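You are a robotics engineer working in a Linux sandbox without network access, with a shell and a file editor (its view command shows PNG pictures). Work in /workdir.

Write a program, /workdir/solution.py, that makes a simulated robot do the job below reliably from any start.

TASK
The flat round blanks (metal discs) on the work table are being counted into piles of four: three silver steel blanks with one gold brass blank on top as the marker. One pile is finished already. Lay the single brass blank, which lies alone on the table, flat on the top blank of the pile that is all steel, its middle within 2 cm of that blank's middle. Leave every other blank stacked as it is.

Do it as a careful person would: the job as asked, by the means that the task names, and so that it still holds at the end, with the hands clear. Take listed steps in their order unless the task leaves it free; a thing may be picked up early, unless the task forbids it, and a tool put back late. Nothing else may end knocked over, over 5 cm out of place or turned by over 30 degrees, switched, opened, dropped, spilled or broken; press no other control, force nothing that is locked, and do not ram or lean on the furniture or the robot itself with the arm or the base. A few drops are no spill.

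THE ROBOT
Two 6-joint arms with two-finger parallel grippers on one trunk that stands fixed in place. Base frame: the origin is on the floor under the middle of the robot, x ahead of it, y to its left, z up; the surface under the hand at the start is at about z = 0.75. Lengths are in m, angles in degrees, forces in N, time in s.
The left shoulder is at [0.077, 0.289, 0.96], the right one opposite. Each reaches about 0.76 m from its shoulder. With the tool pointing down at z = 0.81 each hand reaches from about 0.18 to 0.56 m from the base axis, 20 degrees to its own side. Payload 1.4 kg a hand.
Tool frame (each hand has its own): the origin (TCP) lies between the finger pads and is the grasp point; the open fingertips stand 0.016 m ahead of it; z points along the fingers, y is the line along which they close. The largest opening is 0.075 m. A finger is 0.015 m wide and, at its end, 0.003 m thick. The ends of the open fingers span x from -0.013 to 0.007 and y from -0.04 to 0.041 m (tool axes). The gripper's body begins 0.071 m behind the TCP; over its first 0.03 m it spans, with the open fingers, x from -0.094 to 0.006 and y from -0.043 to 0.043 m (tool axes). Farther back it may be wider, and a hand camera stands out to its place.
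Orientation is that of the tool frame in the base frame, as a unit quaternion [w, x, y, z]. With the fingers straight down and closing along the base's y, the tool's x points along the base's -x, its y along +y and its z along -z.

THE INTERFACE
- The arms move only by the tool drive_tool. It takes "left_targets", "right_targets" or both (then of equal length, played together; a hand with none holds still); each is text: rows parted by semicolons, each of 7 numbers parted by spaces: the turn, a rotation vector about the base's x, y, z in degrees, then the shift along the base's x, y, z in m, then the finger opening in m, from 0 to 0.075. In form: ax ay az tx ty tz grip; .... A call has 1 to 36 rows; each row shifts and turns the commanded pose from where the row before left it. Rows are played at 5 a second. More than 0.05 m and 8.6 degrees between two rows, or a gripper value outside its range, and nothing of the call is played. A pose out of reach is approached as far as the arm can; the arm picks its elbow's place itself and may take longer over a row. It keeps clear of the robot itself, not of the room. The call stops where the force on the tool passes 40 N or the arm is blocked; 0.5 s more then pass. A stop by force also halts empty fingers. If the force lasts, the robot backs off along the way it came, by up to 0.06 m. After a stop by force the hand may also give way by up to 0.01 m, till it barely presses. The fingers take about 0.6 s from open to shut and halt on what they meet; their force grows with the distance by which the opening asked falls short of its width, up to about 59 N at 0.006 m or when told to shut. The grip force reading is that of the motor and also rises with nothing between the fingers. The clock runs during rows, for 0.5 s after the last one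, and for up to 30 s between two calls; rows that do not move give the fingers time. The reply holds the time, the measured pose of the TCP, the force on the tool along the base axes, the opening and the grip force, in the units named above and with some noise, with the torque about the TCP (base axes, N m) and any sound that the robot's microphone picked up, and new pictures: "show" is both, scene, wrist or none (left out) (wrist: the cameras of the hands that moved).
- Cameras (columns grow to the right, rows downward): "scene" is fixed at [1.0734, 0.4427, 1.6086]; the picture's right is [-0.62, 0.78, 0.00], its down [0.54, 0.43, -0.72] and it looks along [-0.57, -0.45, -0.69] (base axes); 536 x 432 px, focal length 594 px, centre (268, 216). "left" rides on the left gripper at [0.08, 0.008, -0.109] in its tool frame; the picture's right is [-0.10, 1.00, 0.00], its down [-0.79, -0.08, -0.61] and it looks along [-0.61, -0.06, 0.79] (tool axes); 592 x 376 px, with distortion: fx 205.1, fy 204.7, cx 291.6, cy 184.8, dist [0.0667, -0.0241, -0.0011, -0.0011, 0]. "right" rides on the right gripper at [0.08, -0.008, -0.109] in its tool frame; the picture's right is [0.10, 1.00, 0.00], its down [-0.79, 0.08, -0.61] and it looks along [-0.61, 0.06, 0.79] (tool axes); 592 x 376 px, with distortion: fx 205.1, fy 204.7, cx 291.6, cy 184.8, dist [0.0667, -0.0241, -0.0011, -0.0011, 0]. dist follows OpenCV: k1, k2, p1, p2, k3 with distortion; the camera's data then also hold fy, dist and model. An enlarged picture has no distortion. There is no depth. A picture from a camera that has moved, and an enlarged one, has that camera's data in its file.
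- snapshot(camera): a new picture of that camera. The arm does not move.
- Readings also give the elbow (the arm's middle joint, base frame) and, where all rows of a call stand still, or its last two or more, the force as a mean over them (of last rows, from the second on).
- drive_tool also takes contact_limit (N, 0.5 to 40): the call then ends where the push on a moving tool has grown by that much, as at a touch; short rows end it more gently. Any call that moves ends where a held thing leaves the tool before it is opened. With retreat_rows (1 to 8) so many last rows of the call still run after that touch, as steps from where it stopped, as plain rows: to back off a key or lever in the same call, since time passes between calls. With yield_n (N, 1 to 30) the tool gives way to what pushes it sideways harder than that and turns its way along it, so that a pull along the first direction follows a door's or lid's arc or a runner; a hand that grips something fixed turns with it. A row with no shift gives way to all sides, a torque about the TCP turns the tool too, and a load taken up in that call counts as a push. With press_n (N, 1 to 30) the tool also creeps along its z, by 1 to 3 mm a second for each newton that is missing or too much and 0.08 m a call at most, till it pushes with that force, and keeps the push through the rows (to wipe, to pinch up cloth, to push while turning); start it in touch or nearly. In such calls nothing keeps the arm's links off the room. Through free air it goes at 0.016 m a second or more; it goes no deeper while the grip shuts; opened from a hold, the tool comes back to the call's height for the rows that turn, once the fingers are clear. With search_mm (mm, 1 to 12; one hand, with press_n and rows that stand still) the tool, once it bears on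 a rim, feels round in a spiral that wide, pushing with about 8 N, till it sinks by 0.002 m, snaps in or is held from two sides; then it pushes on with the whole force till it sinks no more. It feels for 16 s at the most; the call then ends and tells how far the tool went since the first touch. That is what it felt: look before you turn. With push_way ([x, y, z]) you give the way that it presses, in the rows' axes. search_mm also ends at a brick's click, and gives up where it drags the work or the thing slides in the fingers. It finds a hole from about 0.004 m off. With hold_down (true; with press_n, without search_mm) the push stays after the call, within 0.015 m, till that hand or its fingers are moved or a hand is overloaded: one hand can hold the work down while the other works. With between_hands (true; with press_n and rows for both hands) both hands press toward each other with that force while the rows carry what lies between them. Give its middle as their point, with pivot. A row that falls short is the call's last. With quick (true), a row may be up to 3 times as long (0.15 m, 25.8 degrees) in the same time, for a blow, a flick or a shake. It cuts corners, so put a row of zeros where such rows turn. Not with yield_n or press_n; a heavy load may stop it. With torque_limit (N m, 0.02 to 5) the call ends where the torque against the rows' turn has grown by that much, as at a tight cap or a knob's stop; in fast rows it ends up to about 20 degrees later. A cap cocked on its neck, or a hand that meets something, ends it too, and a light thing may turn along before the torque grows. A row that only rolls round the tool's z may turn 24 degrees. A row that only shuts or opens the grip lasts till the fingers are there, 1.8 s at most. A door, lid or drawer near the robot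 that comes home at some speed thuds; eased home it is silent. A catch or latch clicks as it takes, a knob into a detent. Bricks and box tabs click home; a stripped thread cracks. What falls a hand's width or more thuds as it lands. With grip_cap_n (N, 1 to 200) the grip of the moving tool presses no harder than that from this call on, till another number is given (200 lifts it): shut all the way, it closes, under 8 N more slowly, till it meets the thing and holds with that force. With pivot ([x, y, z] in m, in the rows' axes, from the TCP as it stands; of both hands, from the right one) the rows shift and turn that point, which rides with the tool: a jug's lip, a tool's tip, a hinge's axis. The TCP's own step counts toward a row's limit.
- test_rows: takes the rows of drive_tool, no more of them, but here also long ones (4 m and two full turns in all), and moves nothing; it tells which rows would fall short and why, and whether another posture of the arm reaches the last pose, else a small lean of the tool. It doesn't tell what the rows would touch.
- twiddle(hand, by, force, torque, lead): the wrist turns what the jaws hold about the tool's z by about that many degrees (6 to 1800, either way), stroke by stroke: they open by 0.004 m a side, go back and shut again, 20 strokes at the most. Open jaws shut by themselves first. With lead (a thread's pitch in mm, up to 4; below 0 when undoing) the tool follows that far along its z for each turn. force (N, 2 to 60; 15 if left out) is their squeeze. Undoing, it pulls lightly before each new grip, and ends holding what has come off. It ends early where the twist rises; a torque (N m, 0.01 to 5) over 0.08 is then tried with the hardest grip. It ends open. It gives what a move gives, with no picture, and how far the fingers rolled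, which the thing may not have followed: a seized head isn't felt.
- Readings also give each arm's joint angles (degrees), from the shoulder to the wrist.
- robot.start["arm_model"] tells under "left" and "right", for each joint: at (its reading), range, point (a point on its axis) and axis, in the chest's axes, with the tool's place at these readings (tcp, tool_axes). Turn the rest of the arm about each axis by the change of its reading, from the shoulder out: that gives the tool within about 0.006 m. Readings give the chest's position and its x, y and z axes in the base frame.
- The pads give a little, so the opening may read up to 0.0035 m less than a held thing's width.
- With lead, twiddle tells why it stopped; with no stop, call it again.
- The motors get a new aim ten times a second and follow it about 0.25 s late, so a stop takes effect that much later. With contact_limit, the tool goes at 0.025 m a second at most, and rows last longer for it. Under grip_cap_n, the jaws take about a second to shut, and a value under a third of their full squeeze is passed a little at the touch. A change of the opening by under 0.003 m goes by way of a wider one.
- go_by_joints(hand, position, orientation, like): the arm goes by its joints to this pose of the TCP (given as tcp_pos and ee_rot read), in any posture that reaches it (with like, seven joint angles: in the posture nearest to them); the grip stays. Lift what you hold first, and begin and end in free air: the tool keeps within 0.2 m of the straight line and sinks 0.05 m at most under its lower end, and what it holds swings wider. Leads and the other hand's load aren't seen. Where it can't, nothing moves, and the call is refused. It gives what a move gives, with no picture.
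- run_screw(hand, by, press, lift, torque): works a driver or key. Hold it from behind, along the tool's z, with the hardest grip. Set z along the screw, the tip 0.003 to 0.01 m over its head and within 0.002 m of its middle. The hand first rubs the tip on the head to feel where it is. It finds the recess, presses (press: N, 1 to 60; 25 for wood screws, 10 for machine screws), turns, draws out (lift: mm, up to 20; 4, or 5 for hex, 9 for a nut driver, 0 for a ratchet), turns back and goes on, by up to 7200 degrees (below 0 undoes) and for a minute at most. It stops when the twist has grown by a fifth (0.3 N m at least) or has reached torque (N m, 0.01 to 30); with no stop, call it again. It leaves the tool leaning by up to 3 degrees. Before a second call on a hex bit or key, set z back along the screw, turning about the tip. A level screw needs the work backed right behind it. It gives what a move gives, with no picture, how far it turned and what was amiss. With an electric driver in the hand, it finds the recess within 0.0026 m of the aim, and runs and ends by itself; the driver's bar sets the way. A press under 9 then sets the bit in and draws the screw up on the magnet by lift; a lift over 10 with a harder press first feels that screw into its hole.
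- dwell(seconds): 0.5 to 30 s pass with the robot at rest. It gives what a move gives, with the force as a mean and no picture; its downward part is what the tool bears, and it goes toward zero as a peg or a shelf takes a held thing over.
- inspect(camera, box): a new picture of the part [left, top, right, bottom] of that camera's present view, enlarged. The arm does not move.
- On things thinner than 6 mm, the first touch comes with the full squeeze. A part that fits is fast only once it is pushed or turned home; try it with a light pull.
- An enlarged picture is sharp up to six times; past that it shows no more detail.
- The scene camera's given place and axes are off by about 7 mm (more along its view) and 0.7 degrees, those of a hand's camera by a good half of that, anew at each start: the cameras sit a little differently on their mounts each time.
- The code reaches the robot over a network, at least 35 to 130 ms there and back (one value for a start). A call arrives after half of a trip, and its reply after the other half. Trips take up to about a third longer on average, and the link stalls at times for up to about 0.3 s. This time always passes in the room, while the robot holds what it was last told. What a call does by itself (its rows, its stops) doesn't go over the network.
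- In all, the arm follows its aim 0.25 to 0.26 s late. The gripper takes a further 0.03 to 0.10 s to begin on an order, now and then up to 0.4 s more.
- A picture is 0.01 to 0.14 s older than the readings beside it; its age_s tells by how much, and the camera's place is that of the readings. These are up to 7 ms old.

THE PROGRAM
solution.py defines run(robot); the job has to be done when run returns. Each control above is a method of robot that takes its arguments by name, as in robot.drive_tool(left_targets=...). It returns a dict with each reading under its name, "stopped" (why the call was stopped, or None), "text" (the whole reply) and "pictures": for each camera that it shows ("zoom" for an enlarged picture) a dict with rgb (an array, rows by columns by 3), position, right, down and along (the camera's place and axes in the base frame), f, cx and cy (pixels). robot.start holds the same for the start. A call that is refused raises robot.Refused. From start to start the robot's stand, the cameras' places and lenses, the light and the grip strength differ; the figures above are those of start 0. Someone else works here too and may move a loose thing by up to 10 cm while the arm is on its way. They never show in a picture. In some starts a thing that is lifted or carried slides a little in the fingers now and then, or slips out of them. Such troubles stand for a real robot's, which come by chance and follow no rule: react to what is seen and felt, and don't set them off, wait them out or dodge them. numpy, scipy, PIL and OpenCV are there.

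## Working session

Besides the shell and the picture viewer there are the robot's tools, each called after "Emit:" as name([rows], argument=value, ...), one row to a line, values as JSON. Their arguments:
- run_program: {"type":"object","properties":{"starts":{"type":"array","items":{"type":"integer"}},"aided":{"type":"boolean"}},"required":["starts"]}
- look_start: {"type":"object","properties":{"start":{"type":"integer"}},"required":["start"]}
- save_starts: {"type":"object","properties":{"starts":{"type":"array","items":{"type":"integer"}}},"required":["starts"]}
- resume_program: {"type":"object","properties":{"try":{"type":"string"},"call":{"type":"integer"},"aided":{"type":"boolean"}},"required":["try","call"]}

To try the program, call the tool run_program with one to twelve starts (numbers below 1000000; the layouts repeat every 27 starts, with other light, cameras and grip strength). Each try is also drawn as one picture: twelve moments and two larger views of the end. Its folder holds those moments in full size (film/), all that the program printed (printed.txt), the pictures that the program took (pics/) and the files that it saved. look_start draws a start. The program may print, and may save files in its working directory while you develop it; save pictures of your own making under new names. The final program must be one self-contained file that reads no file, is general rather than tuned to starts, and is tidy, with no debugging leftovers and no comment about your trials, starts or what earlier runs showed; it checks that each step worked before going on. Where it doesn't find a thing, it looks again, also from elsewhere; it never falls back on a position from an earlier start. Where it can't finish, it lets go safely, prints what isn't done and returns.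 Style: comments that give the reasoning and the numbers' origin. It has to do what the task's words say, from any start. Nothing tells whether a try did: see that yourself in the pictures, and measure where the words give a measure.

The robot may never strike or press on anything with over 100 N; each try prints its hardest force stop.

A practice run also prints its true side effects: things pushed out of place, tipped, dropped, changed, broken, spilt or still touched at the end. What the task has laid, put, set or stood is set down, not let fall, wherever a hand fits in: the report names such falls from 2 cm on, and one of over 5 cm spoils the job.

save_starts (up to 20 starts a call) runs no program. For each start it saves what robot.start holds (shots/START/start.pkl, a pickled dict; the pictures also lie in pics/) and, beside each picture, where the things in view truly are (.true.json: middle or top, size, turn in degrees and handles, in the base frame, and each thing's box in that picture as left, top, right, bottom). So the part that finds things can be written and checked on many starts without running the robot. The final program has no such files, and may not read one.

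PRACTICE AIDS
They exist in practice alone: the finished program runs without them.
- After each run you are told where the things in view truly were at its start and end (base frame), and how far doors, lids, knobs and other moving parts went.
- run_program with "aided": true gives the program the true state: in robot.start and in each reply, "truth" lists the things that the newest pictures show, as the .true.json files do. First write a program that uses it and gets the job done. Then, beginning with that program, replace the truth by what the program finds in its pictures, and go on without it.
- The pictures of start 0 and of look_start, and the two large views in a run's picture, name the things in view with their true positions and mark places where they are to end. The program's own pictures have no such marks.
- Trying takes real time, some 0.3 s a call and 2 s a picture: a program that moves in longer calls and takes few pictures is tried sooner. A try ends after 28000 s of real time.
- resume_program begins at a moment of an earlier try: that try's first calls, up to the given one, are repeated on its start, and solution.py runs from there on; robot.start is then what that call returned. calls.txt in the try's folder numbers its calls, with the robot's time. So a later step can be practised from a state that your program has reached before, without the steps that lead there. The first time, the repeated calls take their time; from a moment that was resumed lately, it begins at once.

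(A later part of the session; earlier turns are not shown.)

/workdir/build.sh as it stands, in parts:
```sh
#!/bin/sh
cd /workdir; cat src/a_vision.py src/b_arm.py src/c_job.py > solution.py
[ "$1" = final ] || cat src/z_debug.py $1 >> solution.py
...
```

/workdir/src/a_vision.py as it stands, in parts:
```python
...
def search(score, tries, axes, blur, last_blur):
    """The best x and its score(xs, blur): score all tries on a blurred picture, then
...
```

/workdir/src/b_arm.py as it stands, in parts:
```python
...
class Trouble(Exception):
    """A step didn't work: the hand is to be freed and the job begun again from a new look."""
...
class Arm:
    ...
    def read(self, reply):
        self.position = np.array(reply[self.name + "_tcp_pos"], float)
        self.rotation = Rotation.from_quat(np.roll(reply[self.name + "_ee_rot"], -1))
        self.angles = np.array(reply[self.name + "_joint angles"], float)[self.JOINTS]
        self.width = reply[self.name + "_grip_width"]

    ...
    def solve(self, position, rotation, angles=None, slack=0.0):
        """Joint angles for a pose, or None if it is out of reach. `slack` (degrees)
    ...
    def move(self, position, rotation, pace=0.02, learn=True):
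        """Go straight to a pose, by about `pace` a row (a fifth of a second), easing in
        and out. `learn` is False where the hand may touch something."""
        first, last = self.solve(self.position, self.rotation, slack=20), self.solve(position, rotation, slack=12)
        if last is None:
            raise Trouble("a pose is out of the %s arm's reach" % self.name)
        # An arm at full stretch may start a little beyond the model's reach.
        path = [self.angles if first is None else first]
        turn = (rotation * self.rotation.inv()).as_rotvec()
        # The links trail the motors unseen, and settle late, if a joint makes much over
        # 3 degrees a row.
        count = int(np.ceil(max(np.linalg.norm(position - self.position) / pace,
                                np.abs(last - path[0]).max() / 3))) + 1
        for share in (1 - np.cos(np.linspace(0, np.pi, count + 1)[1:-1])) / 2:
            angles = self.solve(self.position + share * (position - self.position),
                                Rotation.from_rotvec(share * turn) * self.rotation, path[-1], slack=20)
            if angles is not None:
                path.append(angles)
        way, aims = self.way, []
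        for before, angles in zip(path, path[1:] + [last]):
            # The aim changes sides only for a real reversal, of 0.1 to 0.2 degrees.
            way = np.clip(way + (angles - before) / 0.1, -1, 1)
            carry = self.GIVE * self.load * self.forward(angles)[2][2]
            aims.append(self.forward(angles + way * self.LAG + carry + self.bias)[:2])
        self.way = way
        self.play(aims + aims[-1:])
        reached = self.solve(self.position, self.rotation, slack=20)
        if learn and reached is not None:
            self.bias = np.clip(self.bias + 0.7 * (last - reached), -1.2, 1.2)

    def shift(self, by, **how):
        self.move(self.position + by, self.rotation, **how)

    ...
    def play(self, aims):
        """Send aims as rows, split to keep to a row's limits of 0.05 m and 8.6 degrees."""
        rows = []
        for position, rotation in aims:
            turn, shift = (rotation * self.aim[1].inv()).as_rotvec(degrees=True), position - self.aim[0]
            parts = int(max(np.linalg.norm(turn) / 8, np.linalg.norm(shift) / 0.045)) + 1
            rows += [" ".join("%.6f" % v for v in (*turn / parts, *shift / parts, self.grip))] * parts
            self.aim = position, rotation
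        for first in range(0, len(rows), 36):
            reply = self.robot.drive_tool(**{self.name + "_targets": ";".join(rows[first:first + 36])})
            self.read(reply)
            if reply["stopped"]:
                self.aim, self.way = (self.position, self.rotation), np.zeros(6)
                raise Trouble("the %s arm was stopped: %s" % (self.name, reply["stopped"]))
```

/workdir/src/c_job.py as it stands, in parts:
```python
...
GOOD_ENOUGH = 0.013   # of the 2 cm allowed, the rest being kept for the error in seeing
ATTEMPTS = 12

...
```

View /workdir/runs/015_start28/film.png

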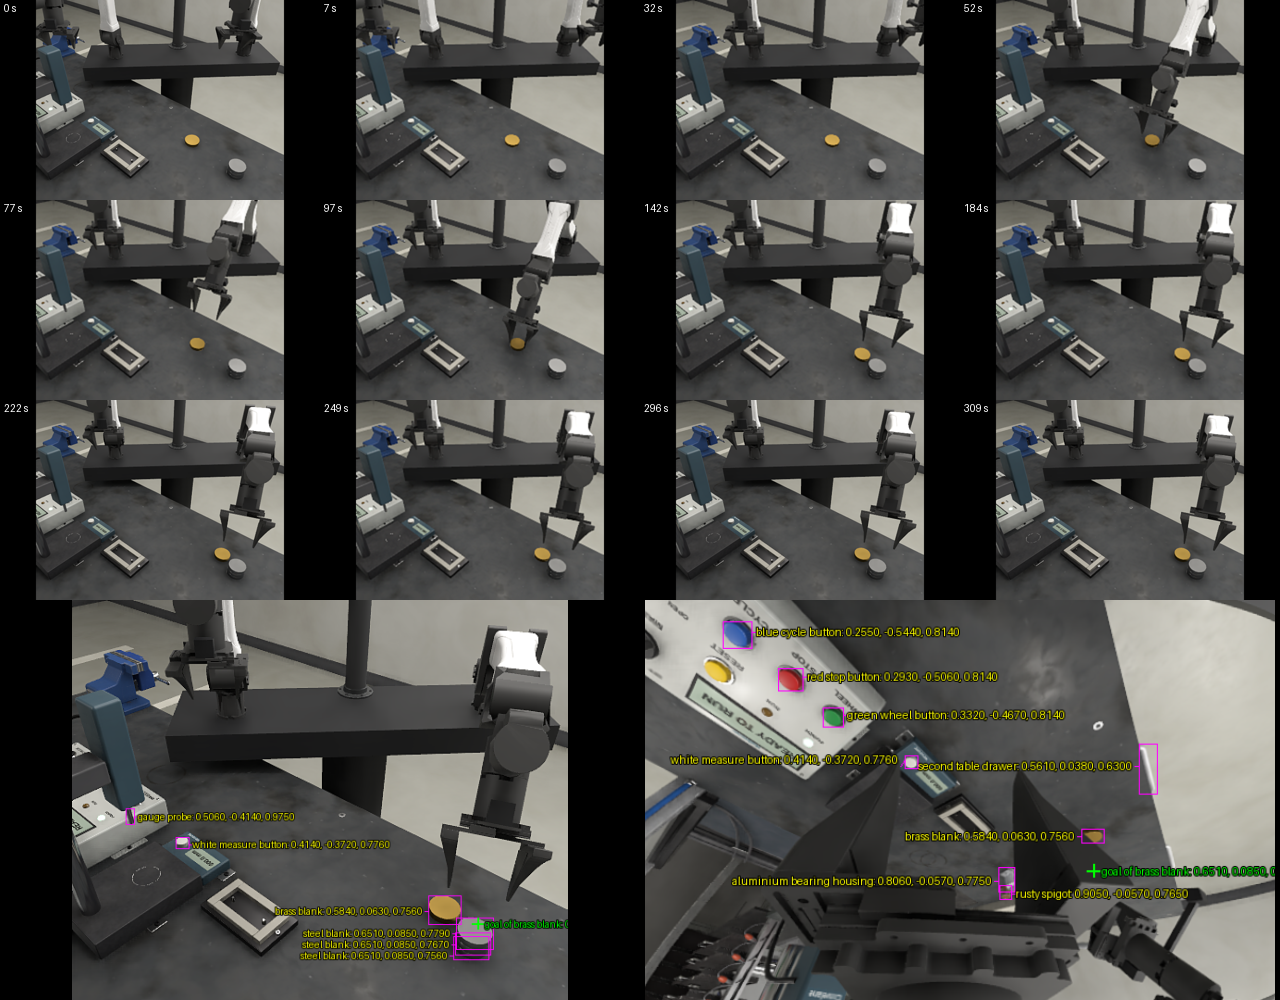

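```bash
cd /workdir && cat > t_short.py <<'E'
import pickle,glob,re,numpy as np
for f in sorted(glob.glob('runs/*/log.pkl')):
    try: L=pickle.load(open(f,'rb'))
    except Exception as e: print(f,e); continue
    prev=0
    for i,(n,kw,r) in enumerate(L):
        t=r.get('text','')
        if n=='drive_tool':
            m=[l for l in t.split('\n') if 'reach' in l or 'short' in l]
            if m:
                rows=(kw.get('left_targets') or kw.get('right_targets')).count(';')+1
                print(f[5:-8],i,'rows',rows,'dt %.1f'%(r['clock']-prev),r.get('stopped'),m[0][:170].replace('out of reach, approached as far as the arm can','OOR'))
        prev=r.get('clock',prev)
E
python3 t_short.py | head -120; python3 -c "
import pickle
L=pickle.load(open('runs/015_start28/log.pkl','rb'))
print([k for k in L[64][2]]); print(L[64][2]['text'][900:]); print(L[62][2]['text'][880:])"
```

```text
['stopped', 'text', 'clock', 'left_tcp_pos', 'left_ee_rot', 'left_force', 'left_ft_torque', 'left_grip_width', 'left_finger_force', 'left_joint angles', 'left_elbow', 'left hand out of reach, approached as far as the arm can', 'right_tcp_pos', 'right_ee_rot', 'right_force', 'right_ft_torque', 'right_grip_width', 'right_finger_force', 'right_joint angles', 'right_elbow', "left joints allow a turn about the tool's z of", 'chest position', 'chest axes', 'truth', 'pictures']

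-120.0]
chest position: [0.0, -0.0001, 0.9601]
chest axes: [[1.0, 0.0, 0.0], [0.0, 1.0, 0.0], [0.0, 0.0, 1.0]]Traceback (most recent call last):
  File "/workdir/t_short.py", line 6, in <module>
    for i,(n,kw,r) in enumerate(L):
          ^^^^^^^^
ValueError: not enough values to unpack (expected 3, got 2)
```

```bash
cd /workdir && sed -i 's/    prev=0/    prev=0\n    if len(L[0])!=3: continue/' t_short.py && python3 t_short.py | head -120
```

```text
014_start28 43 rows 4 dt 1.9 None left hand OOR: row 1 (row 1: the arm can't take that pose from this posture; short by 0.0 m and 3.0 degrees)
014_start28 44 rows 8 dt 1.6 None left hand OOR: row 5 (row 5: the arm is stretched; short by 0.012 m and 0.0 degrees)
015_start28 62 rows 4 dt 2.0 None left hand OOR: row 1 (row 1: the arm can't take that pose from this posture; short by 0.0 m and 3.0 degrees)
015_start28 64 rows 18 dt 0.9 None left hand OOR: row 1 (row 1: the arm is stretched; short by 0.003 m and 1.0 degrees)
015_start28 69 rows 25 dt 16.2 None left hand OOR: row 1 (row 1: the arm is stretched; short by 0.034 m and 1.0 degrees)
015_start28 73 rows 21 dt 25.0 None left hand OOR: row 1 (row 1: the arm is stretched; short by 0.039 m and 2.0 degrees)
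015_start28 78 rows 25 dt 16.1 None left hand OOR: row 1 (row 1: the arm is stretched; short by 0.034 m and 2.0 degrees)
015_start28 82 rows 22 dt 26.9 None left hand OOR: row 1 (row 1: the arm is stretched; short by 0.041 m and 2.0 degrees)
015_start28 87 rows 26 dt 15.0 None left hand OOR: row 1 (row 1: the arm is stretched; short by 0.033 m and 2.0 degrees)
015_start28 90 rows 22 dt 9.9 None left hand OOR: row 1 (row 1: the arm is stretched; short by 0.043 m and 2.0 degrees)
015_start28 94 rows 26 dt 1.9 None left hand OOR: row 1 (row 1: the arm is stretched; short by 0.034 m and 2.0 degrees)
015_start28 97 rows 22 dt 10.1 None left hand OOR: row 1 (row 1: the arm is stretched; short by 0.041 m and 2.0 degrees)
015_start28 101 rows 26 dt 2.2 None left hand OOR: row 1 (row 1: the arm is stretched; short by 0.032 m and 2.0 degrees)
015_start28 105 rows 22 dt 28.3 None left hand OOR: row 1 (row 1: the arm is stretched; short by 0.042 m and 2.0 degrees)
015_start28 110 rows 25 dt 17.0 None left hand OOR: row 1 (row 1: the arm is stretched; short by 0.034 m and 2.0 degrees)
015_start28 113 rows 22 dt 13.5 None left hand OOR: row 1 (row 1: the arm is stretched; short by 0.042 m and 2.0 degrees)
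015_start28 117 rows 26 dt 2.5 None left hand OOR: row 1 (row 1: the arm is stretched; short by 0.035 m and 2.0 degrees)
015_start28 120 rows 22 dt 2.3 None left hand OOR: row 1 (row 1: the arm is stretched; short by 0.043 m and 2.0 degrees)
015_start28 124 rows 26 dt 2.1 None left hand OOR: row 1 (row 1: the arm is stretched; short by 0.034 m and 2.0 degrees)
015_start28 127 rows 22 dt 2.5 None left hand OOR: row 1 (row 1: the arm is stretched; short by 0.042 m and 2.0 degrees)
015_start28 131 rows 26 dt 2.3 None left hand OOR: row 1 (row 1: the arm is stretched; short by 0.035 m and 2.0 degrees)
015_start28 134 rows 21 dt 2.4 None left hand OOR: row 1 (row 1: the arm is stretched; short by 0.043 m and 2.0 degrees)
```

```bash
cd /workdir && for f in runs/01[3-5]_*/notes.txt; do echo $f; grep -A2 TESTDROP $f | tail -1; done; python3 - <<'E'
import pickle,glob,numpy as np
from scipy.spatial.transform import Rotation as R
for f in sorted(glob.glob('runs/01[135]*/log.pkl')):
    L=pickle.load(open(f,'rb'))
    last=None
    for i,(n,kw,r) in enumerate(L):
        if n=='drive_tool':
            for h in ('left','right'):
                t=kw.get(h+'_targets')
                if t and last is not None and t.endswith('0.075000') and last[h+'_grip_width']>0.03 and last[h+'_grip_width']<0.06:
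                    q=lambda r:R.from_quat(np.roll(r[h+'_ee_rot'],-1))
                    print(f[5:-8],i,np.round((np.array(r[h+'_tcp_pos'])-last[h+'_tcp_pos'])*1e3,1),np.round(np.array(r[h+'_joint angles'])-last[h+'_joint angles'],1),'dt %.1f'%(r['clock']-L[i-1][2].get('clock',0)))
            last=r
E
```

```text
runs/013_start20/notes.txt
  move l t 40.1 by [ 0. 0. 23.] err [-0.3 0.7 -2. ] 0.6deg elbow 56.4 w 0.0746 bias [ 0.2 -0.2  0.1 -0.1  0.3  0. ]
runs/013_start21/notes.txt
  move l t 42.8 by [ 0.  0. 39.9] err [ 1.  0.3 -1.1] 0.3deg elbow 47.5 w 0.0745 bias [ 0.1 -0.4  0.6 -0.6 -0.2 -0.2]
runs/013_start22/notes.txt
  move l t 56.0 by [ 0.  0. 41.4] err [ 0.3 0.7 -6.5] 0.5deg elbow 39.8 w 0.0751 bias [ 0.1 -1.1  1.2 -0.8  0.2  0.3]
runs/013_start23/notes.txt
  move l t 39.8 by [ 0.  0. 29.9] err [1.1 0.2 1.4] 0.1deg elbow 49.6 w 0.0746 bias [ 0.1 -0.1  0.4 -0.3 -0.   0. ]
runs/013_start24/notes.txt
  move l t 44.0 by [ 0.  0. 29.9] err [ 0.7 -0.1 -2.1] 0.3deg elbow 47.6 w 0.0749 bias [ 0.  -0.1 -0.2  0.2 -0.2  0.1]
runs/013_start25/notes.txt
  move l t 41.2 by [ 0.  0. 27.6] err [ 0.4 0.2 -0.9] 0.1deg elbow 55.4 w 0.0745 bias [ 0.  -0.1 -0.2 -0.1 -0.1 -0. ]
runs/014_start27/notes.txt
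  move r t 58.5 by [ 0.  0. 21.9] err [-0.6 1.2 -3. ] 0.3deg elbow 55.7 w 0.0748 bias [-0.2 -0.3  0.3 -0.4 -0.2 -0. ]
runs/014_start28/notes.txt
  move l t 74.3 by [ 0.  0. 52.7] err [ 6.4 -1.  1.3] 0.4deg elbow 16.3 w 0.0746 bias [ 0.1 -1.2  1.2 -1.2 -0.3 -0.1]
runs/014_start29/notes.txt
  move r t 59.5 by [ 0. 0. 18.] err [-0.9 0.4 -4.3] 0.3deg elbow 58.2 w 0.0745 bias [-0.  -0.4  0.1 -0.2 -0.2 -0.2]
runs/014_start36/notes.txt
  move r t 64.7 by [ 0.  0. 14.7] err [-0.4 0.5 -4.8] 0.4deg elbow 53.3 w 0.0748 bias [-0.  -0.3  0.1 -0.2  0.1 -0.3]
runs/014_start37/notes.txt
  move l t 82.8 by [ 0.  0. 34.2] err [-0.4 1.6 -2.3] 0.2deg elbow 34.8 w 0.0745 bias [ 0.1  0.3 -1.2  0.5  0.2  0.1]
runs/014_start38/notes.txt
  move l t 66.7 by [ 0.  0. 18.7] err [1.4 0.3 4.2] 0.2deg elbow 43.5 w 0.075 bias [ 0.2  0.1  0.4 -0.2 -0.1 -0.1]
runs/015_start27/notes.txt
  move r t 58.1 by [ 0.  0. 21.9] err [-0.2 0.9 -3.5] 0.2deg elbow 55.4 w 0.0745 bias [-0.2 -0.1 -0.3  0.2  0.1  0.1]
runs/015_start28/notes.txt
  move l t 112.1 by [ 0.  0. 53.4] err [ 4.9 0. -1. ] 2.5deg elbow 26.1 w 0.0746 bias [ 0.2 -1.2  1.2 -1.2  0.3  0.3]
runs/015_start37/notes.txt
  move l t 62.7 by [ 0.  0. 36.6] err [ 0.9 0.2 -1.1] 0.4deg elbow 47.0 w 0.075 bias [ 0.2 -0.2 -0.  -0.  -0.2 -0. ]
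runs/015_start38/notes.txt
011_start9 28 [4.7 0.6 0.9] [-0.1  0.5  0.  -1.1 -0.4  0.3 -0.1] dt 1.5
013_start20 27 [ 1.1 -0.1  0.3] [ 0.   0.   0.  -0.1 -0.2 -0.2  0.1] dt 1.5
013_start20 51 [-1.4 -0.6 -5.4] [ 0.1 -0.1  0.   1.4 -1.1  0.   0. ] dt 1.5
013_start20 77 [-1.6  0.7 -4.1] [0.  0.3 0.  0.1 0.  0.  0. ] dt 1.6
013_start21 27 [-3.7  1.  -2.1] [0.1 0.  0.  0.2 0.8 0.  0. ] dt 2.1
013_start21 50 [-1.4 -0.5 -2.2] [ 0.   0.   0.   0.5 -0.3  0.1  0. ] dt 1.6
013_start21 77 [-0.2 -0.8  0.5] [0.1 0.  0.  0.  0.  0.1 0. ] dt 2.1
013_start22 38 [ 2.  -0.7  3.2] [ 0.   0.1  0.  -0.8  0.3  0.  -0.1] dt 1.6
013_start22 62 [ 0.   0.1 -4.2] [ 0.   0.1  0.   0.7 -0.8  0.   0. ] dt 1.6
013_start22 90 [-0.1 -0.3 -2.5] [ 0.   0.3  0.   0.  -0.1  0.   0. ] dt 1.6
013_start23 27 [ 5.2 -2.7  7.7] [ 0.   0.1  0.  -1.3  0.1  0.   0.1] dt 1.6
013_start23 50 [-2.7 -2.3 -6.3] [-0.1  0.   0.   1.2 -0.7  0.   0.2] dt 1.6
013_start23 76 [-0.1 -0.8  1. ] [ 0.  -0.1  0.   0.   0.   0.   0. ] dt 2.1
013_start24 29 [ 1.5 -1.1  1.2] [ 0.   0.1  0.  -0.1 -0.3  0.   0.1] dt 1.6
013_start24 53 [-1.   0.6 -3.4] [ 0.   0.3  0.   0.   0.  -0.1 -0.1] dt 1.6
013_start25 29 [ 2.9 -1.4  4.3] [ 0.   0.   0.  -0.7  0.2  0.  -0.1] dt 1.5
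013_start25 53 [-1.1  0.7 -2. ] [ 0.1  0.4  0.  -0.4  0.2  0.   0.1] dt 1.6
013_start25 82 [-1.   0.4 -6. ] [ 0.   0.6  0.  -0.1 -0.1 -0.1  0.1] dt 1.6
015_start27 38 [4.  2.2 6.5] [ 0.   0.1  0.  -0.9 -0.3  0.   0.1] dt 1.5
015_start27 76 [ 0.8 -3.2 -1.3] [-0.2 -0.1  0.   0.5 -0.4  0.2 -0.5] dt 1.6
015_start27 169 [-0.1  0.3 -0.4] [ 0.   0.1  0.   0.1 -0.1 -0.1  0. ] dt 1.7
015_start28 62 [-6.2  1.5 -3.2] [ 0.1 -0.2  0.   0.5  1.2  0.   0. ] dt 2.0
015_start37 40 [ 3.6 -1.8  2. ] [ 0.   0.   0.   0.1 -1.1 -0.1  0. ] dt 1.6
015_start37 63 [2.4 1.6 0.5] [ 0.   0.   0.  -0.1 -0.6  0.   0. ] dt 1.8
015_start37 92 [0.4 0.3 1. ] [-0.1 -0.1  0.   0.   0.  -0.1  0. ] dt 2.4
015_start38 78 [-1.4 -1.1 -4.9] [ 0.   0.2  0.   0.8 -0.6  0.  -0.1] dt 1.6
015_start38 108 [-0.2 -0.9  0.8] [0.2 0.  0.  0.  0.1 0.  0. ] dt 2.4
```

```bash
cd /workdir && cat > solution.py <<'E'
import numpy as np
def run(robot):
    def show(tag, r):
        print(tag, r['clock'], r['left_tcp_pos'], r['left_ee_rot'], r['left_joint angles'], r['left_force'], r.get('stopped'), [l for l in r['text'].split('\n') if 'reach' in l or 'joints' in l and 'allow' not in l])
        return r
    r = show('start', robot.start)
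    Z = '0 0 0 0 0 0 0.075'
    r = show('dwell', robot.dwell(seconds=1))
    r = show('zero', robot.drive_tool(left_targets=';'.join([Z]*3)))
    p = np.array(r['left_tcp_pos']) + [-0.015, 0.005, 0.05]
    print('goal', p)
    r = show('gbj', robot.go_by_joints(hand='left', position=list(p), orientation=r['left_ee_rot'], like=r['left_joint angles']))
    r = show('zero', robot.drive_tool(left_targets=';'.join([Z]*3)))
    r = show('out', robot.drive_tool(left_targets=';'.join(['0 0 0 0.008 -0.003 0 0.075']*8)))
    r = show('zero', robot.drive_tool(left_targets=';'.join([Z]*3)))
    try:
        r = show('gbj same', robot.go_by_joints(hand='left', position=r['left_tcp_pos'], orientation=r['left_ee_rot'], like=r['left_joint angles']))
    except robot.Refused as e: print('refused', e)
    r = show('back', robot.drive_tool(left_targets=';'.join(['0 0 0 -0.008 0.003 0 0.075']*5)))
    try:
        r = show('gbj same', robot.go_by_joints(hand='left', position=r['left_tcp_pos'], orientation=r['left_ee_rot'], like=r['left_joint angles']))
    except robot.Refused as e: print('refused', e)
E
```

```text
(no output)
```

Emit:
resume_program(try="015_start28", call=62, aided=true)

```text
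start 28: the program ran to its end; ended at 121 s after 9 calls; force stops 0; side effects: brass blank tipped; picture: runs/016_start28/film.png
truly, at the start (base frame, m): brass blank middle [0.516, -0.021, 0.756], turned -135.0 degrees; steel blank middle [0.651, 0.085, 0.779], turned -135.0 degrees; red stop button middle [0.293, -0.506, 0.814], slid to -0.0 (shut 0.0, open 0.004); green wheel button middle [0.332, -0.467, 0.814], slid to -0.0 (shut 0.0, open 0.004); blue cycle button middle [0.255, -0.544, 0.814], slid to -0.0 (shut 0.0, open 0.004); yellow reset button middle [0.296, -0.586, 0.814], slid to -0.0 (shut 0.0, open 0.004); hatch switch middle [0.205, -0.594, 0.822], turned to 0.0 degrees (shut 0.0, open 90.0); gauge probe middle [0.506, -0.414, 0.975], slid to 0.0 (shut 0.0, open 0.11); main switch middle [0.274, -0.663, 0.821], turned to 90.0 degrees (shut 0.0, open 90.0); white measure button middle [0.414, -0.372, 0.776], slid to -0.0 (shut 0.0, open 0.004); emergency stop button middle [0.217, -0.719, 0.834], slid to 0.0 (shut 0.0, open 0.008); third table drawer middle [0.21, -0.314, 0.63], slid to 0.0 (shut 0.0, open 0.34); red air valve middle [0.5, -0.8, 1.057], turned to 90.0 degrees (shut 0.0, open 90.0); steel blank middle [0.651, 0.085, 0.767], turned -135.0 degrees; steel blank middle [0.651, 0.085, 0.756], turned -135.0 degrees
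truly, at the end (base frame, m): brass blank middle [0.584, 0.063, 0.756], turned -22.0 degrees; steel blank middle [0.651, 0.085, 0.779], turned -135.0 degrees; steel blank middle [0.651, 0.085, 0.767], turned -135.0 degrees; steel blank middle [0.651, 0.085, 0.756], turned -135.0 degrees; second table drawer middle [0.561, 0.038, 0.63], slid to 0.0 (shut 0.0, open 0.34); green wheel button middle [0.332, -0.467, 0.814], slid to -0.0 (shut 0.0, open 0.004); gauge probe middle [0.506, -0.414, 0.975], slid to 0.0 (shut 0.0, open 0.11); white measure button middle [0.414, -0.372, 0.776], slid to -0.0 (shut 0.0, open 0.004); red stop button middle [0.293, -0.506, 0.814], slid to -0.0 (shut 0.0, open 0.004); aluminium bearing housing middle [0.806, -0.057, 0.775], turned -117.0 degrees; blue cycle button middle [0.255, -0.544, 0.814], slid to -0.0 (shut 0.0, open 0.004); yellow reset button middle [0.296, -0.586, 0.814], slid to -0.0 (shut 0.0, open 0.004); hatch switch middle [0.205, -0.594, 0.822], turned to 0.0 degrees (shut 0.0, open 90.0); third table drawer middle [0.21, -0.314, 0.63], slid to 0.0 (shut 0.0, open 0.34); rusty spigot middle [0.905, -0.057, 0.765], turned -135.0 degrees; main switch middle [0.274, -0.663, 0.821], turned to 90.0 degrees (shut 0.0, open 90.0)
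truly, parts that move: red stop button slides from 0 (shut) to 4 (open) mm: -0 at the start, -0 to -0 on the way, -0 at the end; green wheel button slides from 0 (shut) to 4 (open) mm: -0 at the start, -0 to -0 on the way, -0 at the end; blue cycle button slides from 0 (shut) to 4 (open) mm: -0 at the start, -0 to -0 on the way, -0 at the end; yellow reset button slides from 0 (shut) to 4 (open) mm: -0 at the start, -0 to -0 on the way, -0 at the end; hatch switch turns from 0 (shut) to 90 (open) degrees: 0 at the start, 0 to 0 on the way, 0 at the end; gauge probe slides from 0 (shut) to 110 (open) mm: 0 at the start, 0 to 0 on the way, 0 at the end; main switch turns from 0 (shut) to 90 (open) degrees: 90 at the start, 90 to 90 on the way, 90 at the end; white measure button slides from 0 (shut) to 4 (open) mm: -0 at the start, -0 to -0 on the way, -0 at the end
start 109.9 [0.6256, 0.0795, 0.798] [0.295, 0.174, 0.938, -0.059] [21.2, 64.7, 0.0, 51.1, 29.2, 89.7, 0.2] [2.1, -0.7, 0.9] None ["left hand out of reach, approached as far as the arm can: row 1 (row 1: the arm can't take that pose from this posture; short by 0.0 m and 3.0 degrees)"]
dwell 111.5 [0.6256, 0.0795, 0.7979] [0.295, 0.174, 0.938, -0.059] [21.2, 64.7, 0.0, 51.1, 29.2, 89.7, 0.2] [2.0, -1.4, -0.4] None []
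zero 112.7 [0.6256, 0.0795, 0.7979] [0.295, 0.174, 0.938, -0.059] [21.2, 64.7, 0.0, 51.1, 29.2, 89.7, 0.2] [1.0, -0.6, -0.2] None []
goal [0.6106 0.0845 0.8479]
gbj 113.6 [0.6127, 0.0838, 0.8444] [0.297, 0.176, 0.937, -0.059] [21.3, 57.0, 0.0, 55.4, 32.4, 89.7, 0.2] [7.9, -2.5, 0.0] None []
zero 114.8 [0.6127, 0.0838, 0.8443] [0.297, 0.176, 0.937, -0.059] [21.3, 57.0, 0.0, 55.4, 32.4, 89.7, 0.2] [5.0, -1.4, -0.8] None []
out 116.5 [0.6392, 0.074, 0.8404] [0.284, 0.175, 0.941, -0.056] [21.2, 76.4, 0.0, 17.5, 52.4, 89.7, 0.2] [3.9, -1.3, -0.4] None ['left hand out of reach, approached as far as the arm can: row 5 (row 5: the arm is stretched; short by 0.008 m and 0.0 degrees)']
zero 117.7 [0.642, 0.0728, 0.8411] [0.289, 0.175, 0.939, -0.057] [21.2, 76.9, 0.0, 16.8, 52.0, 89.7, 0.2] [2.2, -1.2, -2.2] None []
gbj same 118.5 [0.6488, 0.0701, 0.8561] [0.311, 0.174, 0.933, -0.061] [21.2, 76.0, 0.0, 16.1, 51.0, 89.7, 0.2] [0.4, -0.6, 1.6] None []
back 120.2 [0.6046, 0.0867, 0.8447] [0.301, 0.175, 0.936, -0.059] [21.3, 53.8, 0.0, 61.4, 29.0, 89.7, 0.2] [-0.5, 0.6, -1.2] None []
gbj same 121.1 [0.6024, 0.0876, 0.8429] [0.298, 0.176, 0.937, -0.059] [21.3, 53.7, 0.0, 62.0, 29.1, 89.7, 0.1] [-10.0, 4.4, -1.1] None []
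```

```bash
cd /workdir && cat ed.py && python3 - <<'E'
from ed import *
import inspect
s=open('src/b_arm.py').read()
old=s[s.index("        reached = self.solve(self.position, self.rotation, slack=20)\n"):s.index("    def shift(self")]
new='''        if learn:
            self.learn_from(position, rotation, last)

    def learn_from(self, position, rotation, angles):
        """Correct the next aims by how the hand has missed this pose (at these angles)."""
        miss, turn = self.position - position, self.rotation * rotation.inv()
        reached = self.solve(self.position, self.rotation, slack=20)
        if reached is None or np.linalg.norm(miss) > 0.01 or turn.magnitude() > np.radians(2):
            # More than the joints account for: the rows didn't start where they were taken to.
            self.aim = self.aim[0] + miss, turn * self.aim[1]
        else:
            self.bias = np.clip(self.bias + 0.7 * (angles - reached), -1.2, 1.2)

'''
s=s.replace(old,new)
old=s[s.index('            if reply["stopped"]:'):]
new='''            # Either way the other rows are dropped, and the next start from about here.
            why = reply["stopped"] or ("out of reach" in reply["text"] and "a row fell short")
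            if why:
                self.aim, self.way = (self.position, self.rotation), np.zeros(6)
                raise Trouble("the %s arm was stopped: %s" % (self.name, why))
'''
s=s.replace(old,new)
open('src/b_arm.py','w').write(s)
s=open('src/c_job.py').read()
s=s.replace("ATTEMPTS = 12","ATTEMPTS = 15")
open('src/c_job.py','w').write(s)
E
./build.sh h_24.py
# how often would a normal move pass the new thresholds?
python3 - <<'E'
import glob,re,numpy as np
n=0
for f in sorted(glob.glob('/workdir/runs/01[0-5]_*/notes.txt')):
    Ls=open(f).read().split('\n')
    for i,l in enumerate(Ls):
        m=re.search(r'move (\w) t ([\d.]+) by \[(.*?)\] err \[(.*?)\] ([\d.]+)deg',l)
        if m:
            n+=1
            e=np.linalg.norm([float(x) for x in m.group(4).split()])
            if (e>8 or float(m.group(5))>1.5) and 'start28' not in f: print(f[14:-10],Ls[i-1][:30].strip(),'|',l[:110])
print(n)
E
```

```text
def rep(s,a,b):
    assert s.count(a)==1,(s.count(a),a)
    return s.replace(a,b)
def between(s,a,b,new):
    i=s.index(a); j=s.index(b,i)
    return s[:i]+new+s[j:]
1224 solution.py
010_start15 STOP stopped in row 9 (left ha |   move l t 29.1 by [58.4 42.3 0. ] err [ 4. -8.7 12.8] 2.8deg elbow 70.0 w 0.0 bias [ 0.  -0.3  0.5 -0.5 -0.1 
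010_start15 STOP stopped in row 6 (left ha |   move l t 57.1 by [ 0. 0. 22.] err [ 6.3 -4.4 13.5] 2.3deg elbow 76.4 w 0.0 bias [-0.1 -0.4  0.1 -0.4 -0.2 -0
010_start15 STOP stopped in row 6 (left ha |   move l t 80.4 by [ 0. 0. 22.] err [ 5.7 -3.6 10.1] 1.9deg elbow 76.3 w 0.0 bias [-0.1 -0.2 -0.  -0.4  0.  -0
010_start15 check_pile |   move l t 127.8 by [-31.9 14.4  0. ] err [-3.7 1.5 -9.8] 1.0deg elbow 63.8 w 0.075 bias [ 0.1 -0.   0.4 -0.1 
010_start17 STOP stopped in row 9 (left ha |   move l t 36.6 by [76.5 63.5 2.7] err [-10.6 -16.9  6.9] 2.9deg elbow 50.1 w 0.0 bias [ 0.2 -0.  -0.2 -0.3  0
010_start17 STOP stopped in row 4 (left ha |   move l t 67.2 by [ 0.  0. 14.9] err [ 7.6 -4.1 15.3] 2.4deg elbow 66.9 w 0.0 bias [-0.1  0.4  0.  -0.2  0.  
010_start17 STOP stopped in row 4 (left ha |   move l t 103.3 by [ 0.  0. 15.4] err [ 6.1 -2.6 10.6] 1.7deg elbow 63.1 w 0.0 bias [-0.1 -0.2  0.3 -0.3  0.1
010_start18 line_up |   move l t 29.3 by [ 28.2 -32.7 -1.3] err [ -3.2  0.7 -13.6] 1.3deg elbow 26.1 w 0.075 bias [ 0.  -1.1  0.2 -0
010_start18 move l t 29.3 by [ 28.2 -32. |   move l t 31.3 by [ 3.  0.7 -33.4] err [ 4.4 -2.2 11.1] 1.4deg elbow 37.8 w 0.075 bias [ 0.1 -0.6  0.6 -0.  -
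010_start18 #21 fit_blank [ 544.6 -109. |   move l t 36.5 by [ 3.  -2.7 -15.1] err [ 4.7 -4.7 13.1] 1.4deg elbow 39.3 w 0.075 bias [ 0.1 -0.  -1.1  0.7 
010_start19 move l t 47.1 by [ 0. 0. -3. |   move l t 50.8 by [ 0.  0. 48.9] err [ -0.8  1.1 -15.3] 1.2deg elbow 23.2 w 0.0746 bias [-0.  -1.2  0.5 -0.6 
010_start19 clear_hand |   move l t 57.1 by [ 0.  0. 17.5] err [ 3.9 -1.7 7.1] 1.1deg elbow 56.3 w 0.0746 bias [-0.  -0.1 -0.6  0.2 -0.
010_start9 STOP stopped in row 9 (left ha |   move l t 31.7 by [55.8 42.1 0. ] err [ 5.9 -9.8 19.4] 3.6deg elbow 69.2 w 0.0 bias [ 0.2 -0.4  0.3 -0.8  0.4
010_start9 carry |   move l t 68.6 by [ 0.  0. 13.2] err [ 6. -3.1 7.4] 1.5deg elbow 64.5 w 0.0 bias [ 0.   0.1  0.2  0.2  0.2 -0
010_start9 STOP stopped in row 1 (left ha |   move l t 69.4 by [74.8 63.7 -7.4] err [-75.7 -63.8  6.4] 9.1deg elbow 64.5 w 0.0 bias [ 0.   0.1  0.2  0.2  
010_start9 STOP stopped in row 5 (left ha |   move l t 101.0 by [ 0.  0. 22.4] err [ 7.6 -4.3 14.8] 2.2deg elbow 65.9 w 0.0 bias [ 0.2  0.  -0.4  0.2 -0.1
010_start9 STOP stopped in row 13 (left h |   move l t 135.6 by [77.1 49.3 2. ] err [ 3.5 -4.9 17.3] 3.1deg elbow 42.7 w 0.0 bias [ 0.  -0.3 -0.2  0.2 -0.
011_start9 set_down |   move r t 199.6 by [ -1.6 -0.9 -42.3] err [7.9 3.8 5.3] 1.6deg elbow 33.5 w 0.0487 bias [ 0.1 -1.2  1.2 -1.2 
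011_start9 move r t 199.6 by [ -1.6 -0. |   move r t 201.0 by [ 0. 0. -3.] err [-0.4 -0.2 -8.5] 0.5deg elbow 32.7 w 0.0487 bias [ 0.1 -1.2  1.2 -1.2  0.
011_start9 move r t 203.8 by [ 0. 0. -3 |   move r t 205.3 by [ 0.  0. 84.7] err [ 0.  0. -84.7] 0.0deg elbow 28.1 w 0.0747 bias [ 0.1 -1.2  1.2 -1.2  0
011_start9 TROUBLE in set_down a pose is |   move r t 205.3 by [ 0.  0. 84.7] err [ 0.  0. -84.7] 0.0deg elbow 28.1 w 0.0747 bias [ 0.1 -1.2  1.2 -1.2  0
011_start9 move r t 205.3 by [ 0.  0. 8 |   move r t 205.3 by [ 0.  0. 84.7] err [ 0.  0. -84.7] 0.0deg elbow 28.1 w 0.0747 bias [ 0.1 -1.2  1.2 -1.2  0
011_start9 approach |   move r t 205.3 by [ 0.  0. 84.7] err [ 0.  0. -84.7] 0.0deg elbow 28.1 w 0.0747 bias [ 0.1 -1.2  1.2 -1.2  0
011_start9 clear_hand |   move r t 205.3 by [ 0.  0. 84.7] err [ 0.  0. -84.7] 0.0deg elbow 28.1 w 0.0747 bias [ 0.1 -1.2  1.2 -1.2  0
011_start9 move r t 205.3 by [ 0.  0. 8 |   move r t 205.3 by [ 0.  0. 84.7] err [ 0.  0. -84.7] 0.0deg elbow 28.1 w 0.0747 bias [ 0.1 -1.2  1.2 -1.2  0
011_start9 approach |   move r t 205.3 by [ 0.  0. 84.7] err [ 0.  0. -84.7] 0.0deg elbow 28.1 w 0.0747 bias [ 0.1 -1.2  1.2 -1.2  0
011_start9 clear_hand |   move r t 205.3 by [ 0.  0. 84.7] err [ 0.  0. -84.7] 0.0deg elbow 28.1 w 0.0747 bias [ 0.1 -1.2  1.2 -1.2  0
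011_start9 move r t 205.3 by [ 0.  0. 8 |   move r t 205.3 by [ 0.  0. 84.7] err [ 0.  0. -84.7] 0.0deg elbow 28.1 w 0.0747 bias [ 0.1 -1.2  1.2 -1.2  0
011_start9 approach |   move r t 205.3 by [ 0.  0. 84.7] err [ 0.  0. -84.7] 0.0deg elbow 28.1 w 0.0747 bias [ 0.1 -1.2  1.2 -1.2  0
011_start9 clear_hand |   move r t 205.3 by [ 0.  0. 84.7] err [ 0.  0. -84.7] 0.0deg elbow 28.1 w 0.0747 bias [ 0.1 -1.2  1.2 -1.2  0
011_start9 move r t 205.3 by [ 0.  0. 8 |   move r t 205.3 by [ 0.  0. 84.7] err [ 0.  0. -84.7] 0.0deg elbow 28.1 w 0.0747 bias [ 0.1 -1.2  1.2 -1.2  0
011_start9 approach |   move r t 205.3 by [ 0.  0. 84.7] err [ 0.  0. -84.7] 0.0deg elbow 28.1 w 0.0747 bias [ 0.1 -1.2  1.2 -1.2  0
011_start9 clear_hand |   move r t 205.3 by [ 0.  0. 84.7] err [ 0.  0. -84.7] 0.0deg elbow 28.1 w 0.0747 bias [ 0.1 -1.2  1.2 -1.2  0
011_start9 move r t 205.3 by [ 0.  0. 8 |   move r t 205.3 by [ 0.  0. 84.7] err [ 0.  0. -84.7] 0.0deg elbow 28.1 w 0.0747 bias [ 0.1 -1.2  1.2 -1.2  0
011_start9 approach |   move r t 205.3 by [ 0.  0. 84.7] err [ 0.  0. -84.7] 0.0deg elbow 28.1 w 0.0747 bias [ 0.1 -1.2  1.2 -1.2  0
011_start9 clear_hand |   move r t 205.3 by [ 0.  0. 84.7] err [ 0.  0. -84.7] 0.0deg elbow 28.1 w 0.0747 bias [ 0.1 -1.2  1.2 -1.2  0
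011_start9 move r t 205.3 by [ 0.  0. 8 |   move r t 205.3 by [ 0.  0. 84.7] err [ 0.  0. -84.7] 0.0deg elbow 28.1 w 0.0747 bias [ 0.1 -1.2  1.2 -1.2  0
011_start9 approach |   move r t 205.3 by [ 0.  0. 84.7] err [ 0.  0. -84.7] 0.0deg elbow 28.1 w 0.0747 bias [ 0.1 -1.2  1.2 -1.2  0
011_start9 clear_hand |   move r t 205.3 by [ 0.  0. 84.7] err [ 0.  0. -84.7] 0.0deg elbow 28.1 w 0.0747 bias [ 0.1 -1.2  1.2 -1.2  0
011_start9 move r t 205.3 by [ 0.  0. 8 |   move r t 205.3 by [ 0.  0. 84.7] err [ 0.  0. -84.7] 0.0deg elbow 28.1 w 0.0747 bias [ 0.1 -1.2  1.2 -1.2  0
011_start9 approach |   move r t 205.3 by [ 0.  0. 84.7] err [ 0.  0. -84.7] 0.0deg elbow 28.1 w 0.0747 bias [ 0.1 -1.2  1.2 -1.2  0
011_start9 clear_hand |   move r t 205.3 by [ 0.  0. 84.7] err [ 0.  0. -84.7] 0.0deg elbow 28.1 w 0.0747 bias [ 0.1 -1.2  1.2 -1.2  0
011_start9 move r t 205.3 by [ 0.  0. 8 |   move r t 205.3 by [ 0.  0. 84.7] err [ 0.  0. -84.7] 0.0deg elbow 28.1 w 0.0747 bias [ 0.1 -1.2  1.2 -1.2  0
011_start9 approach |   move r t 205.3 by [ 0.  0. 84.7] err [ 0.  0. -84.7] 0.0deg elbow 28.1 w 0.0747 bias [ 0.1 -1.2  1.2 -1.2  0
011_start9 clear_hand |   move r t 205.3 by [ 0.  0. 84.7] err [ 0.  0. -84.7] 0.0deg elbow 28.1 w 0.0747 bias [ 0.1 -1.2  1.2 -1.2  0
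011_start9 move r t 205.3 by [ 0.  0. 8 |   move r t 205.3 by [ 0.  0. 84.7] err [ 0.  0. -84.7] 0.0deg elbow 28.1 w 0.0747 bias [ 0.1 -1.2  1.2 -1.2  0
011_start9 approach |   move r t 205.3 by [ 0.  0. 84.7] err [ 0.  0. -84.7] 0.0deg elbow 28.1 w 0.0747 bias [ 0.1 -1.2  1.2 -1.2  0
011_start9 clear_hand |   move r t 205.3 by [ 0.  0. 84.7] err [ 0.  0. -84.7] 0.0deg elbow 28.1 w 0.0747 bias [ 0.1 -1.2  1.2 -1.2  0
011_start9 move r t 205.3 by [ 0.  0. 8 |   move r t 205.3 by [ 0.  0. 84.7] err [ 0.  0. -84.7] 0.0deg elbow 28.1 w 0.0747 bias [ 0.1 -1.2  1.2 -1.2  0
011_start9 approach |   move r t 205.3 by [ 0.  0. 84.7] err [ 0.  0. -84.7] 0.0deg elbow 28.1 w 0.0747 bias [ 0.1 -1.2  1.2 -1.2  0
011_start9 clear_hand |   move r t 205.3 by [ 0.  0. 84.7] err [ 0.  0. -84.7] 0.0deg elbow 28.1 w 0.0747 bias [ 0.1 -1.2  1.2 -1.2  0
011_start9 move r t 205.3 by [ 0.  0. 8 |   move r t 205.3 by [ 0.  0. 84.7] err [ 0.  0. -84.7] 0.0deg elbow 28.1 w 0.0747 bias [ 0.1 -1.2  1.2 -1.2  0
011_start9 approach |   move r t 205.3 by [ 0.  0. 84.7] err [ 0.  0. -84.7] 0.0deg elbow 28.1 w 0.0747 bias [ 0.1 -1.2  1.2 -1.2  0
011_start9 clear_hand |   move r t 205.3 by [ 0.  0. 84.7] err [ 0.  0. -84.7] 0.0deg elbow 28.1 w 0.0747 bias [ 0.1 -1.2  1.2 -1.2  0
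011_start9 move r t 205.3 by [ 0.  0. 8 |   move r t 205.3 by [ 0.  0. 84.7] err [ 0.  0. -84.7] 0.0deg elbow 28.1 w 0.0747 bias [ 0.1 -1.2  1.2 -1.2  0
013_start21 move r t 97.2 by [ -2.4 -0.4 |   move r t 98.7 by [ 0. 0. -3.] err [-3.4 -2.2 -9.8] 1.1deg elbow 37.9 w 0.0488 bias [-0.  -0.3  0.6  0.1  0.2
013_start21 move r t 100.2 by [ 0. 0. -3 |   move r t 104.4 by [-6.9 -4. 73.1] err [0.5 0.5 9.9] 0.8deg elbow 30.5 w 0.0745 bias [-0.1  0.4  0.9 -0.4 -0.
013_start21 move r t 104.4 by [-6.9 -4. |   move r t 109.5 by [-21.4 -12.5 23.8] err [-3.1 -2.9 -8.9] 1.5deg elbow 90.2 w 0.0745 bias [-0.  -0.2  0.7 -0
013_start23 move r t 92.1 by [ -0.6 -2.6 |   move r t 93.5 by [ 0. 0. -3.] err [ -4.9 -2.7 -11.5] 1.4deg elbow 37.6 w 0.0489 bias [-0.  -0.3  0.5  0.1 -0
013_start25 move r t 96.9 by [ -1.2  0.2 |   move r t 98.3 by [ 0. 0. -3.] err [ -4.1 -1.5 -10.2] 1.4deg elbow 40.8 w 0.0489 bias [ 0.   0.5 -1.2  0.8 -0
014_start29 grasp |   move r t 85.5 by [-0.9 -1.8 22. ] err [-3.3 -2.9 -8.2] 1.0deg elbow 71.8 w 0.0487 bias [-0.  -0.5 -0.2 -0.5 
015_start27 move r t 116.6 by [18.2 36.9 |   move r t 118.2 by [ -1.8 -1.2 -21. ] err [ -3.5 -1. -12.9] 1.4deg elbow 36.2 w 0.0745 bias [-0.1 -0.3 -1.2  
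015_start27 #54 fit_blank [649.5 -9.8 7 |   move r t 121.8 by [ 1.5 8. 15.2] err [ 5.6 2. 20.4] 1.9deg elbow 32.3 w 0.0745 bias [-0.2  0.4  0.2  0.2 -0.
015_start27 #56 fit_blank [651.2 -12. 7 |   move r t 125.8 by [ -3.7 -3.9 -27. ] err [-1.5 -2.2 -7.9] 0.4deg elbow 35.3 w 0.0745 bias [-0.1  0.4 -1.   1
015_start27 #60 fit_blank [648.8 -11. 7 |   move r t 133.3 by [-4.5 2.1 0.9] err [-4.6 -1.3 -8.3] 1.1deg elbow 37.8 w 0.0745 bias [-0.1  0.4 -1.   1.  -
015_start27 move r t 157.0 by [ -0.7 -2. |   move r t 158.3 by [ 0. 0. -3.] err [ -4.5 -2.2 -15.7] 1.7deg elbow 39.3 w 0.0493 bias [-0.1  0.7 -0.7  0.4 -
015_start27 STOP stopped in row 6 (right h |   move r t 192.6 by [-1.3 0.4 22. ] err [5.4 3.4 9. ] 1.8deg elbow 108.5 w 0.0 bias [-0.2 -0.1  0.1 -0.3 -0.4 
015_start27 STOP stopped in row 8 (right h |   move r t 223.5 by [110.4  5.3  4.7] err [-55.1  2.7 11. ] 3.4deg elbow 96.8 w 0.0 bias [ 0.  -0.1 -0.3 -0.3 
015_start27 STOP stopped in row 14 (right |   move r t 253.9 by [106.9  3.4  2.4] err [ 9.7 2.7 18.4] 3.4deg elbow 75.0 w 0.0 bias [ 0.   0.2 -0.4 -0.2  0
015_start27 grasp |   move r t 282.1 by [-1.3 0.4 22. ] err [-6.3 -2.8 -8.7] 1.5deg elbow 85.9 w 0.0484 bias [ 0.  -0.4 -0.6 -0.3 
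015_start27 STOP stopped in row 6 (right h |   move r t 285.5 by [34.2 -2.5 8.9] err [13.7 4.3 24.5] 3.9deg elbow 73.9 w 0.0 bias [ 0.  -0.4 -0.6 -0.3 -0. 
015_start27 grasp |   move r t 314.7 by [-1.2 0.5 22. ] err [-4.2 -1.4 -7.7] 1.2deg elbow 76.3 w 0.0484 bias [ 0.  -0.4 -0.2 -0.4 
015_start37 #51 fit_blank [621.6 71.2 7 |   move r t 100.8 by [ 3.4  0.5 -41.5] err [-3. -2.2 -7.2] 1.2deg elbow 50.1 w 0.075 bias [ 0.   0.2 -0.4  0.1 
015_start38 STOP stopped in row 10 (left h |   move l t 56.6 by [60.8 45.9 1.5] err [ 8.8 -5.7 13.3] 2.2deg elbow 71.7 w 0.0 bias [-0.1 -0.1 -0.  -0.1 -0.1
015_start38 STOP stopped in row 8 (left ha |   move l t 94.7 by [55.2 45.3 0.5] err [ 8.3 -4.4 15.9] 2.5deg elbow 47.7 w 0.0 bias [ 0.2 -0.1 -0.2  0.3 -0.1
015_start38 move r t 150.5 by [ -0.5 -1. |   move r t 151.9 by [ 0. 0. -3.] err [-3.2 -2.6 -9.6] 1.1deg elbow 38.5 w 0.0483 bias [-0.2 -1.   1.2  0.2 -0.
982
```

Emit:
run_program(starts=[28], aided=true)

```text
start 28: the program ran to its end; ended at 132 s after 74 calls; force stops 0; side effects: brass blank tipped; picture: runs/017_start28/film.png
truly, at the start (base frame, m): brass blank middle [0.516, -0.021, 0.756], turned -135.0 degrees; steel blank middle [0.651, 0.085, 0.779], turned -135.0 degrees; red stop button middle [0.293, -0.506, 0.814], slid to -0.0 (shut 0.0, open 0.004); green wheel button middle [0.332, -0.467, 0.814], slid to -0.0 (shut 0.0, open 0.004); blue cycle button middle [0.255, -0.544, 0.814], slid to -0.0 (shut 0.0, open 0.004); yellow reset button middle [0.296, -0.586, 0.814], slid to -0.0 (shut 0.0, open 0.004); hatch switch middle [0.205, -0.594, 0.822], turned to 0.0 degrees (shut 0.0, open 90.0); gauge probe middle [0.506, -0.414, 0.975], slid to 0.0 (shut 0.0, open 0.11); main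 switch middle [0.274, -0.663, 0.821], turned to 90.0 degrees (shut 0.0, open 90.0); white measure button middle [0.414, -0.372, 0.776], slid to -0.0 (shut 0.0, open 0.004); emergency stop button middle [0.217, -0.719, 0.834], slid to 0.0 (shut 0.0, open 0.008); third table drawer middle [0.21, -0.314, 0.63], slid to 0.0 (shut 0.0, open 0.34); red air valve middle [0.5, -0.8, 1.057], turned to 90.0 degrees (shut 0.0, open 90.0); steel blank middle [0.651, 0.085, 0.767], turned -135.0 degrees; steel blank middle [0.651, 0.085, 0.756], turned -135.0 degrees
truly, at the end (base frame, m): brass blank middle [0.65, 0.085, 0.791], turned -16.0 degrees; steel blank middle [0.651, 0.085, 0.779], turned -135.0 degrees; steel blank middle [0.651, 0.085, 0.767], turned -135.0 degrees; steel blank middle [0.651, 0.085, 0.756], turned -135.0 degrees; green wheel button middle [0.332, -0.467, 0.814], slid to -0.0 (shut 0.0, open 0.004); gauge probe middle [0.506, -0.414, 0.975], slid to 0.0 (shut 0.0, open 0.11); second table drawer middle [0.561, 0.038, 0.63], slid to 0.0 (shut 0.0, open 0.34); white measure button middle [0.414, -0.372, 0.776], slid to -0.0 (shut 0.0, open 0.004); red stop button middle [0.293, -0.506, 0.814], slid to -0.0 (shut 0.0, open 0.004); blue cycle button middle [0.255, -0.544, 0.814], slid to -0.0 (shut 0.0, open 0.004); yellow reset button middle [0.296, -0.586, 0.814], slid to -0.0 (shut 0.0, open 0.004); hatch switch middle [0.205, -0.594, 0.822], turned to 0.0 degrees (shut 0.0, open 90.0); brass blank middle [0.863, 0.127, 0.791], turned -135.0 degrees; steel blank middle [0.863, 0.127, 0.779], turned -135.0 degrees; aluminium bearing housing middle [0.806, -0.057, 0.775], turned -117.0 degrees; steel blank middle [0.863, 0.127, 0.767], turned -135.0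 degrees
truly, parts that move: red stop button slides from 0 (shut) to 4 (open) mm: -0 at the start, -0 to -0 on the way, -0 at the end; green wheel button slides from 0 (shut) to 4 (open) mm: -0 at the start, -0 to -0 on the way, -0 at the end; blue cycle button slides from 0 (shut) to 4 (open) mm: -0 at the start, -0 to -0 on the way, -0 at the end; yellow reset button slides from 0 (shut) to 4 (open) mm: -0 at the start, -0 to -0 on the way, -0 at the end; hatch switch turns from 0 (shut) to 90 (open) degrees: 0 at the start, 0 to 0 on the way, 0 at the end; gauge probe slides from 0 (shut) to 110 (open) mm: 0 at the start, 0 to 0 on the way, 0 at the end; main switch turns from 0 (shut) to 90 (open) degrees: 90 at the start, 90 to 90 on the way, 90 at the end; white measure button slides from 0 (shut) to 4 (open) mm: -0 at the start, -0 to -0 on the way, -0 at the end
Trouble: the pile is not seen where it was
test drop at 0.024
Trouble: test drop
The brass blank lies on the steel pile.
```

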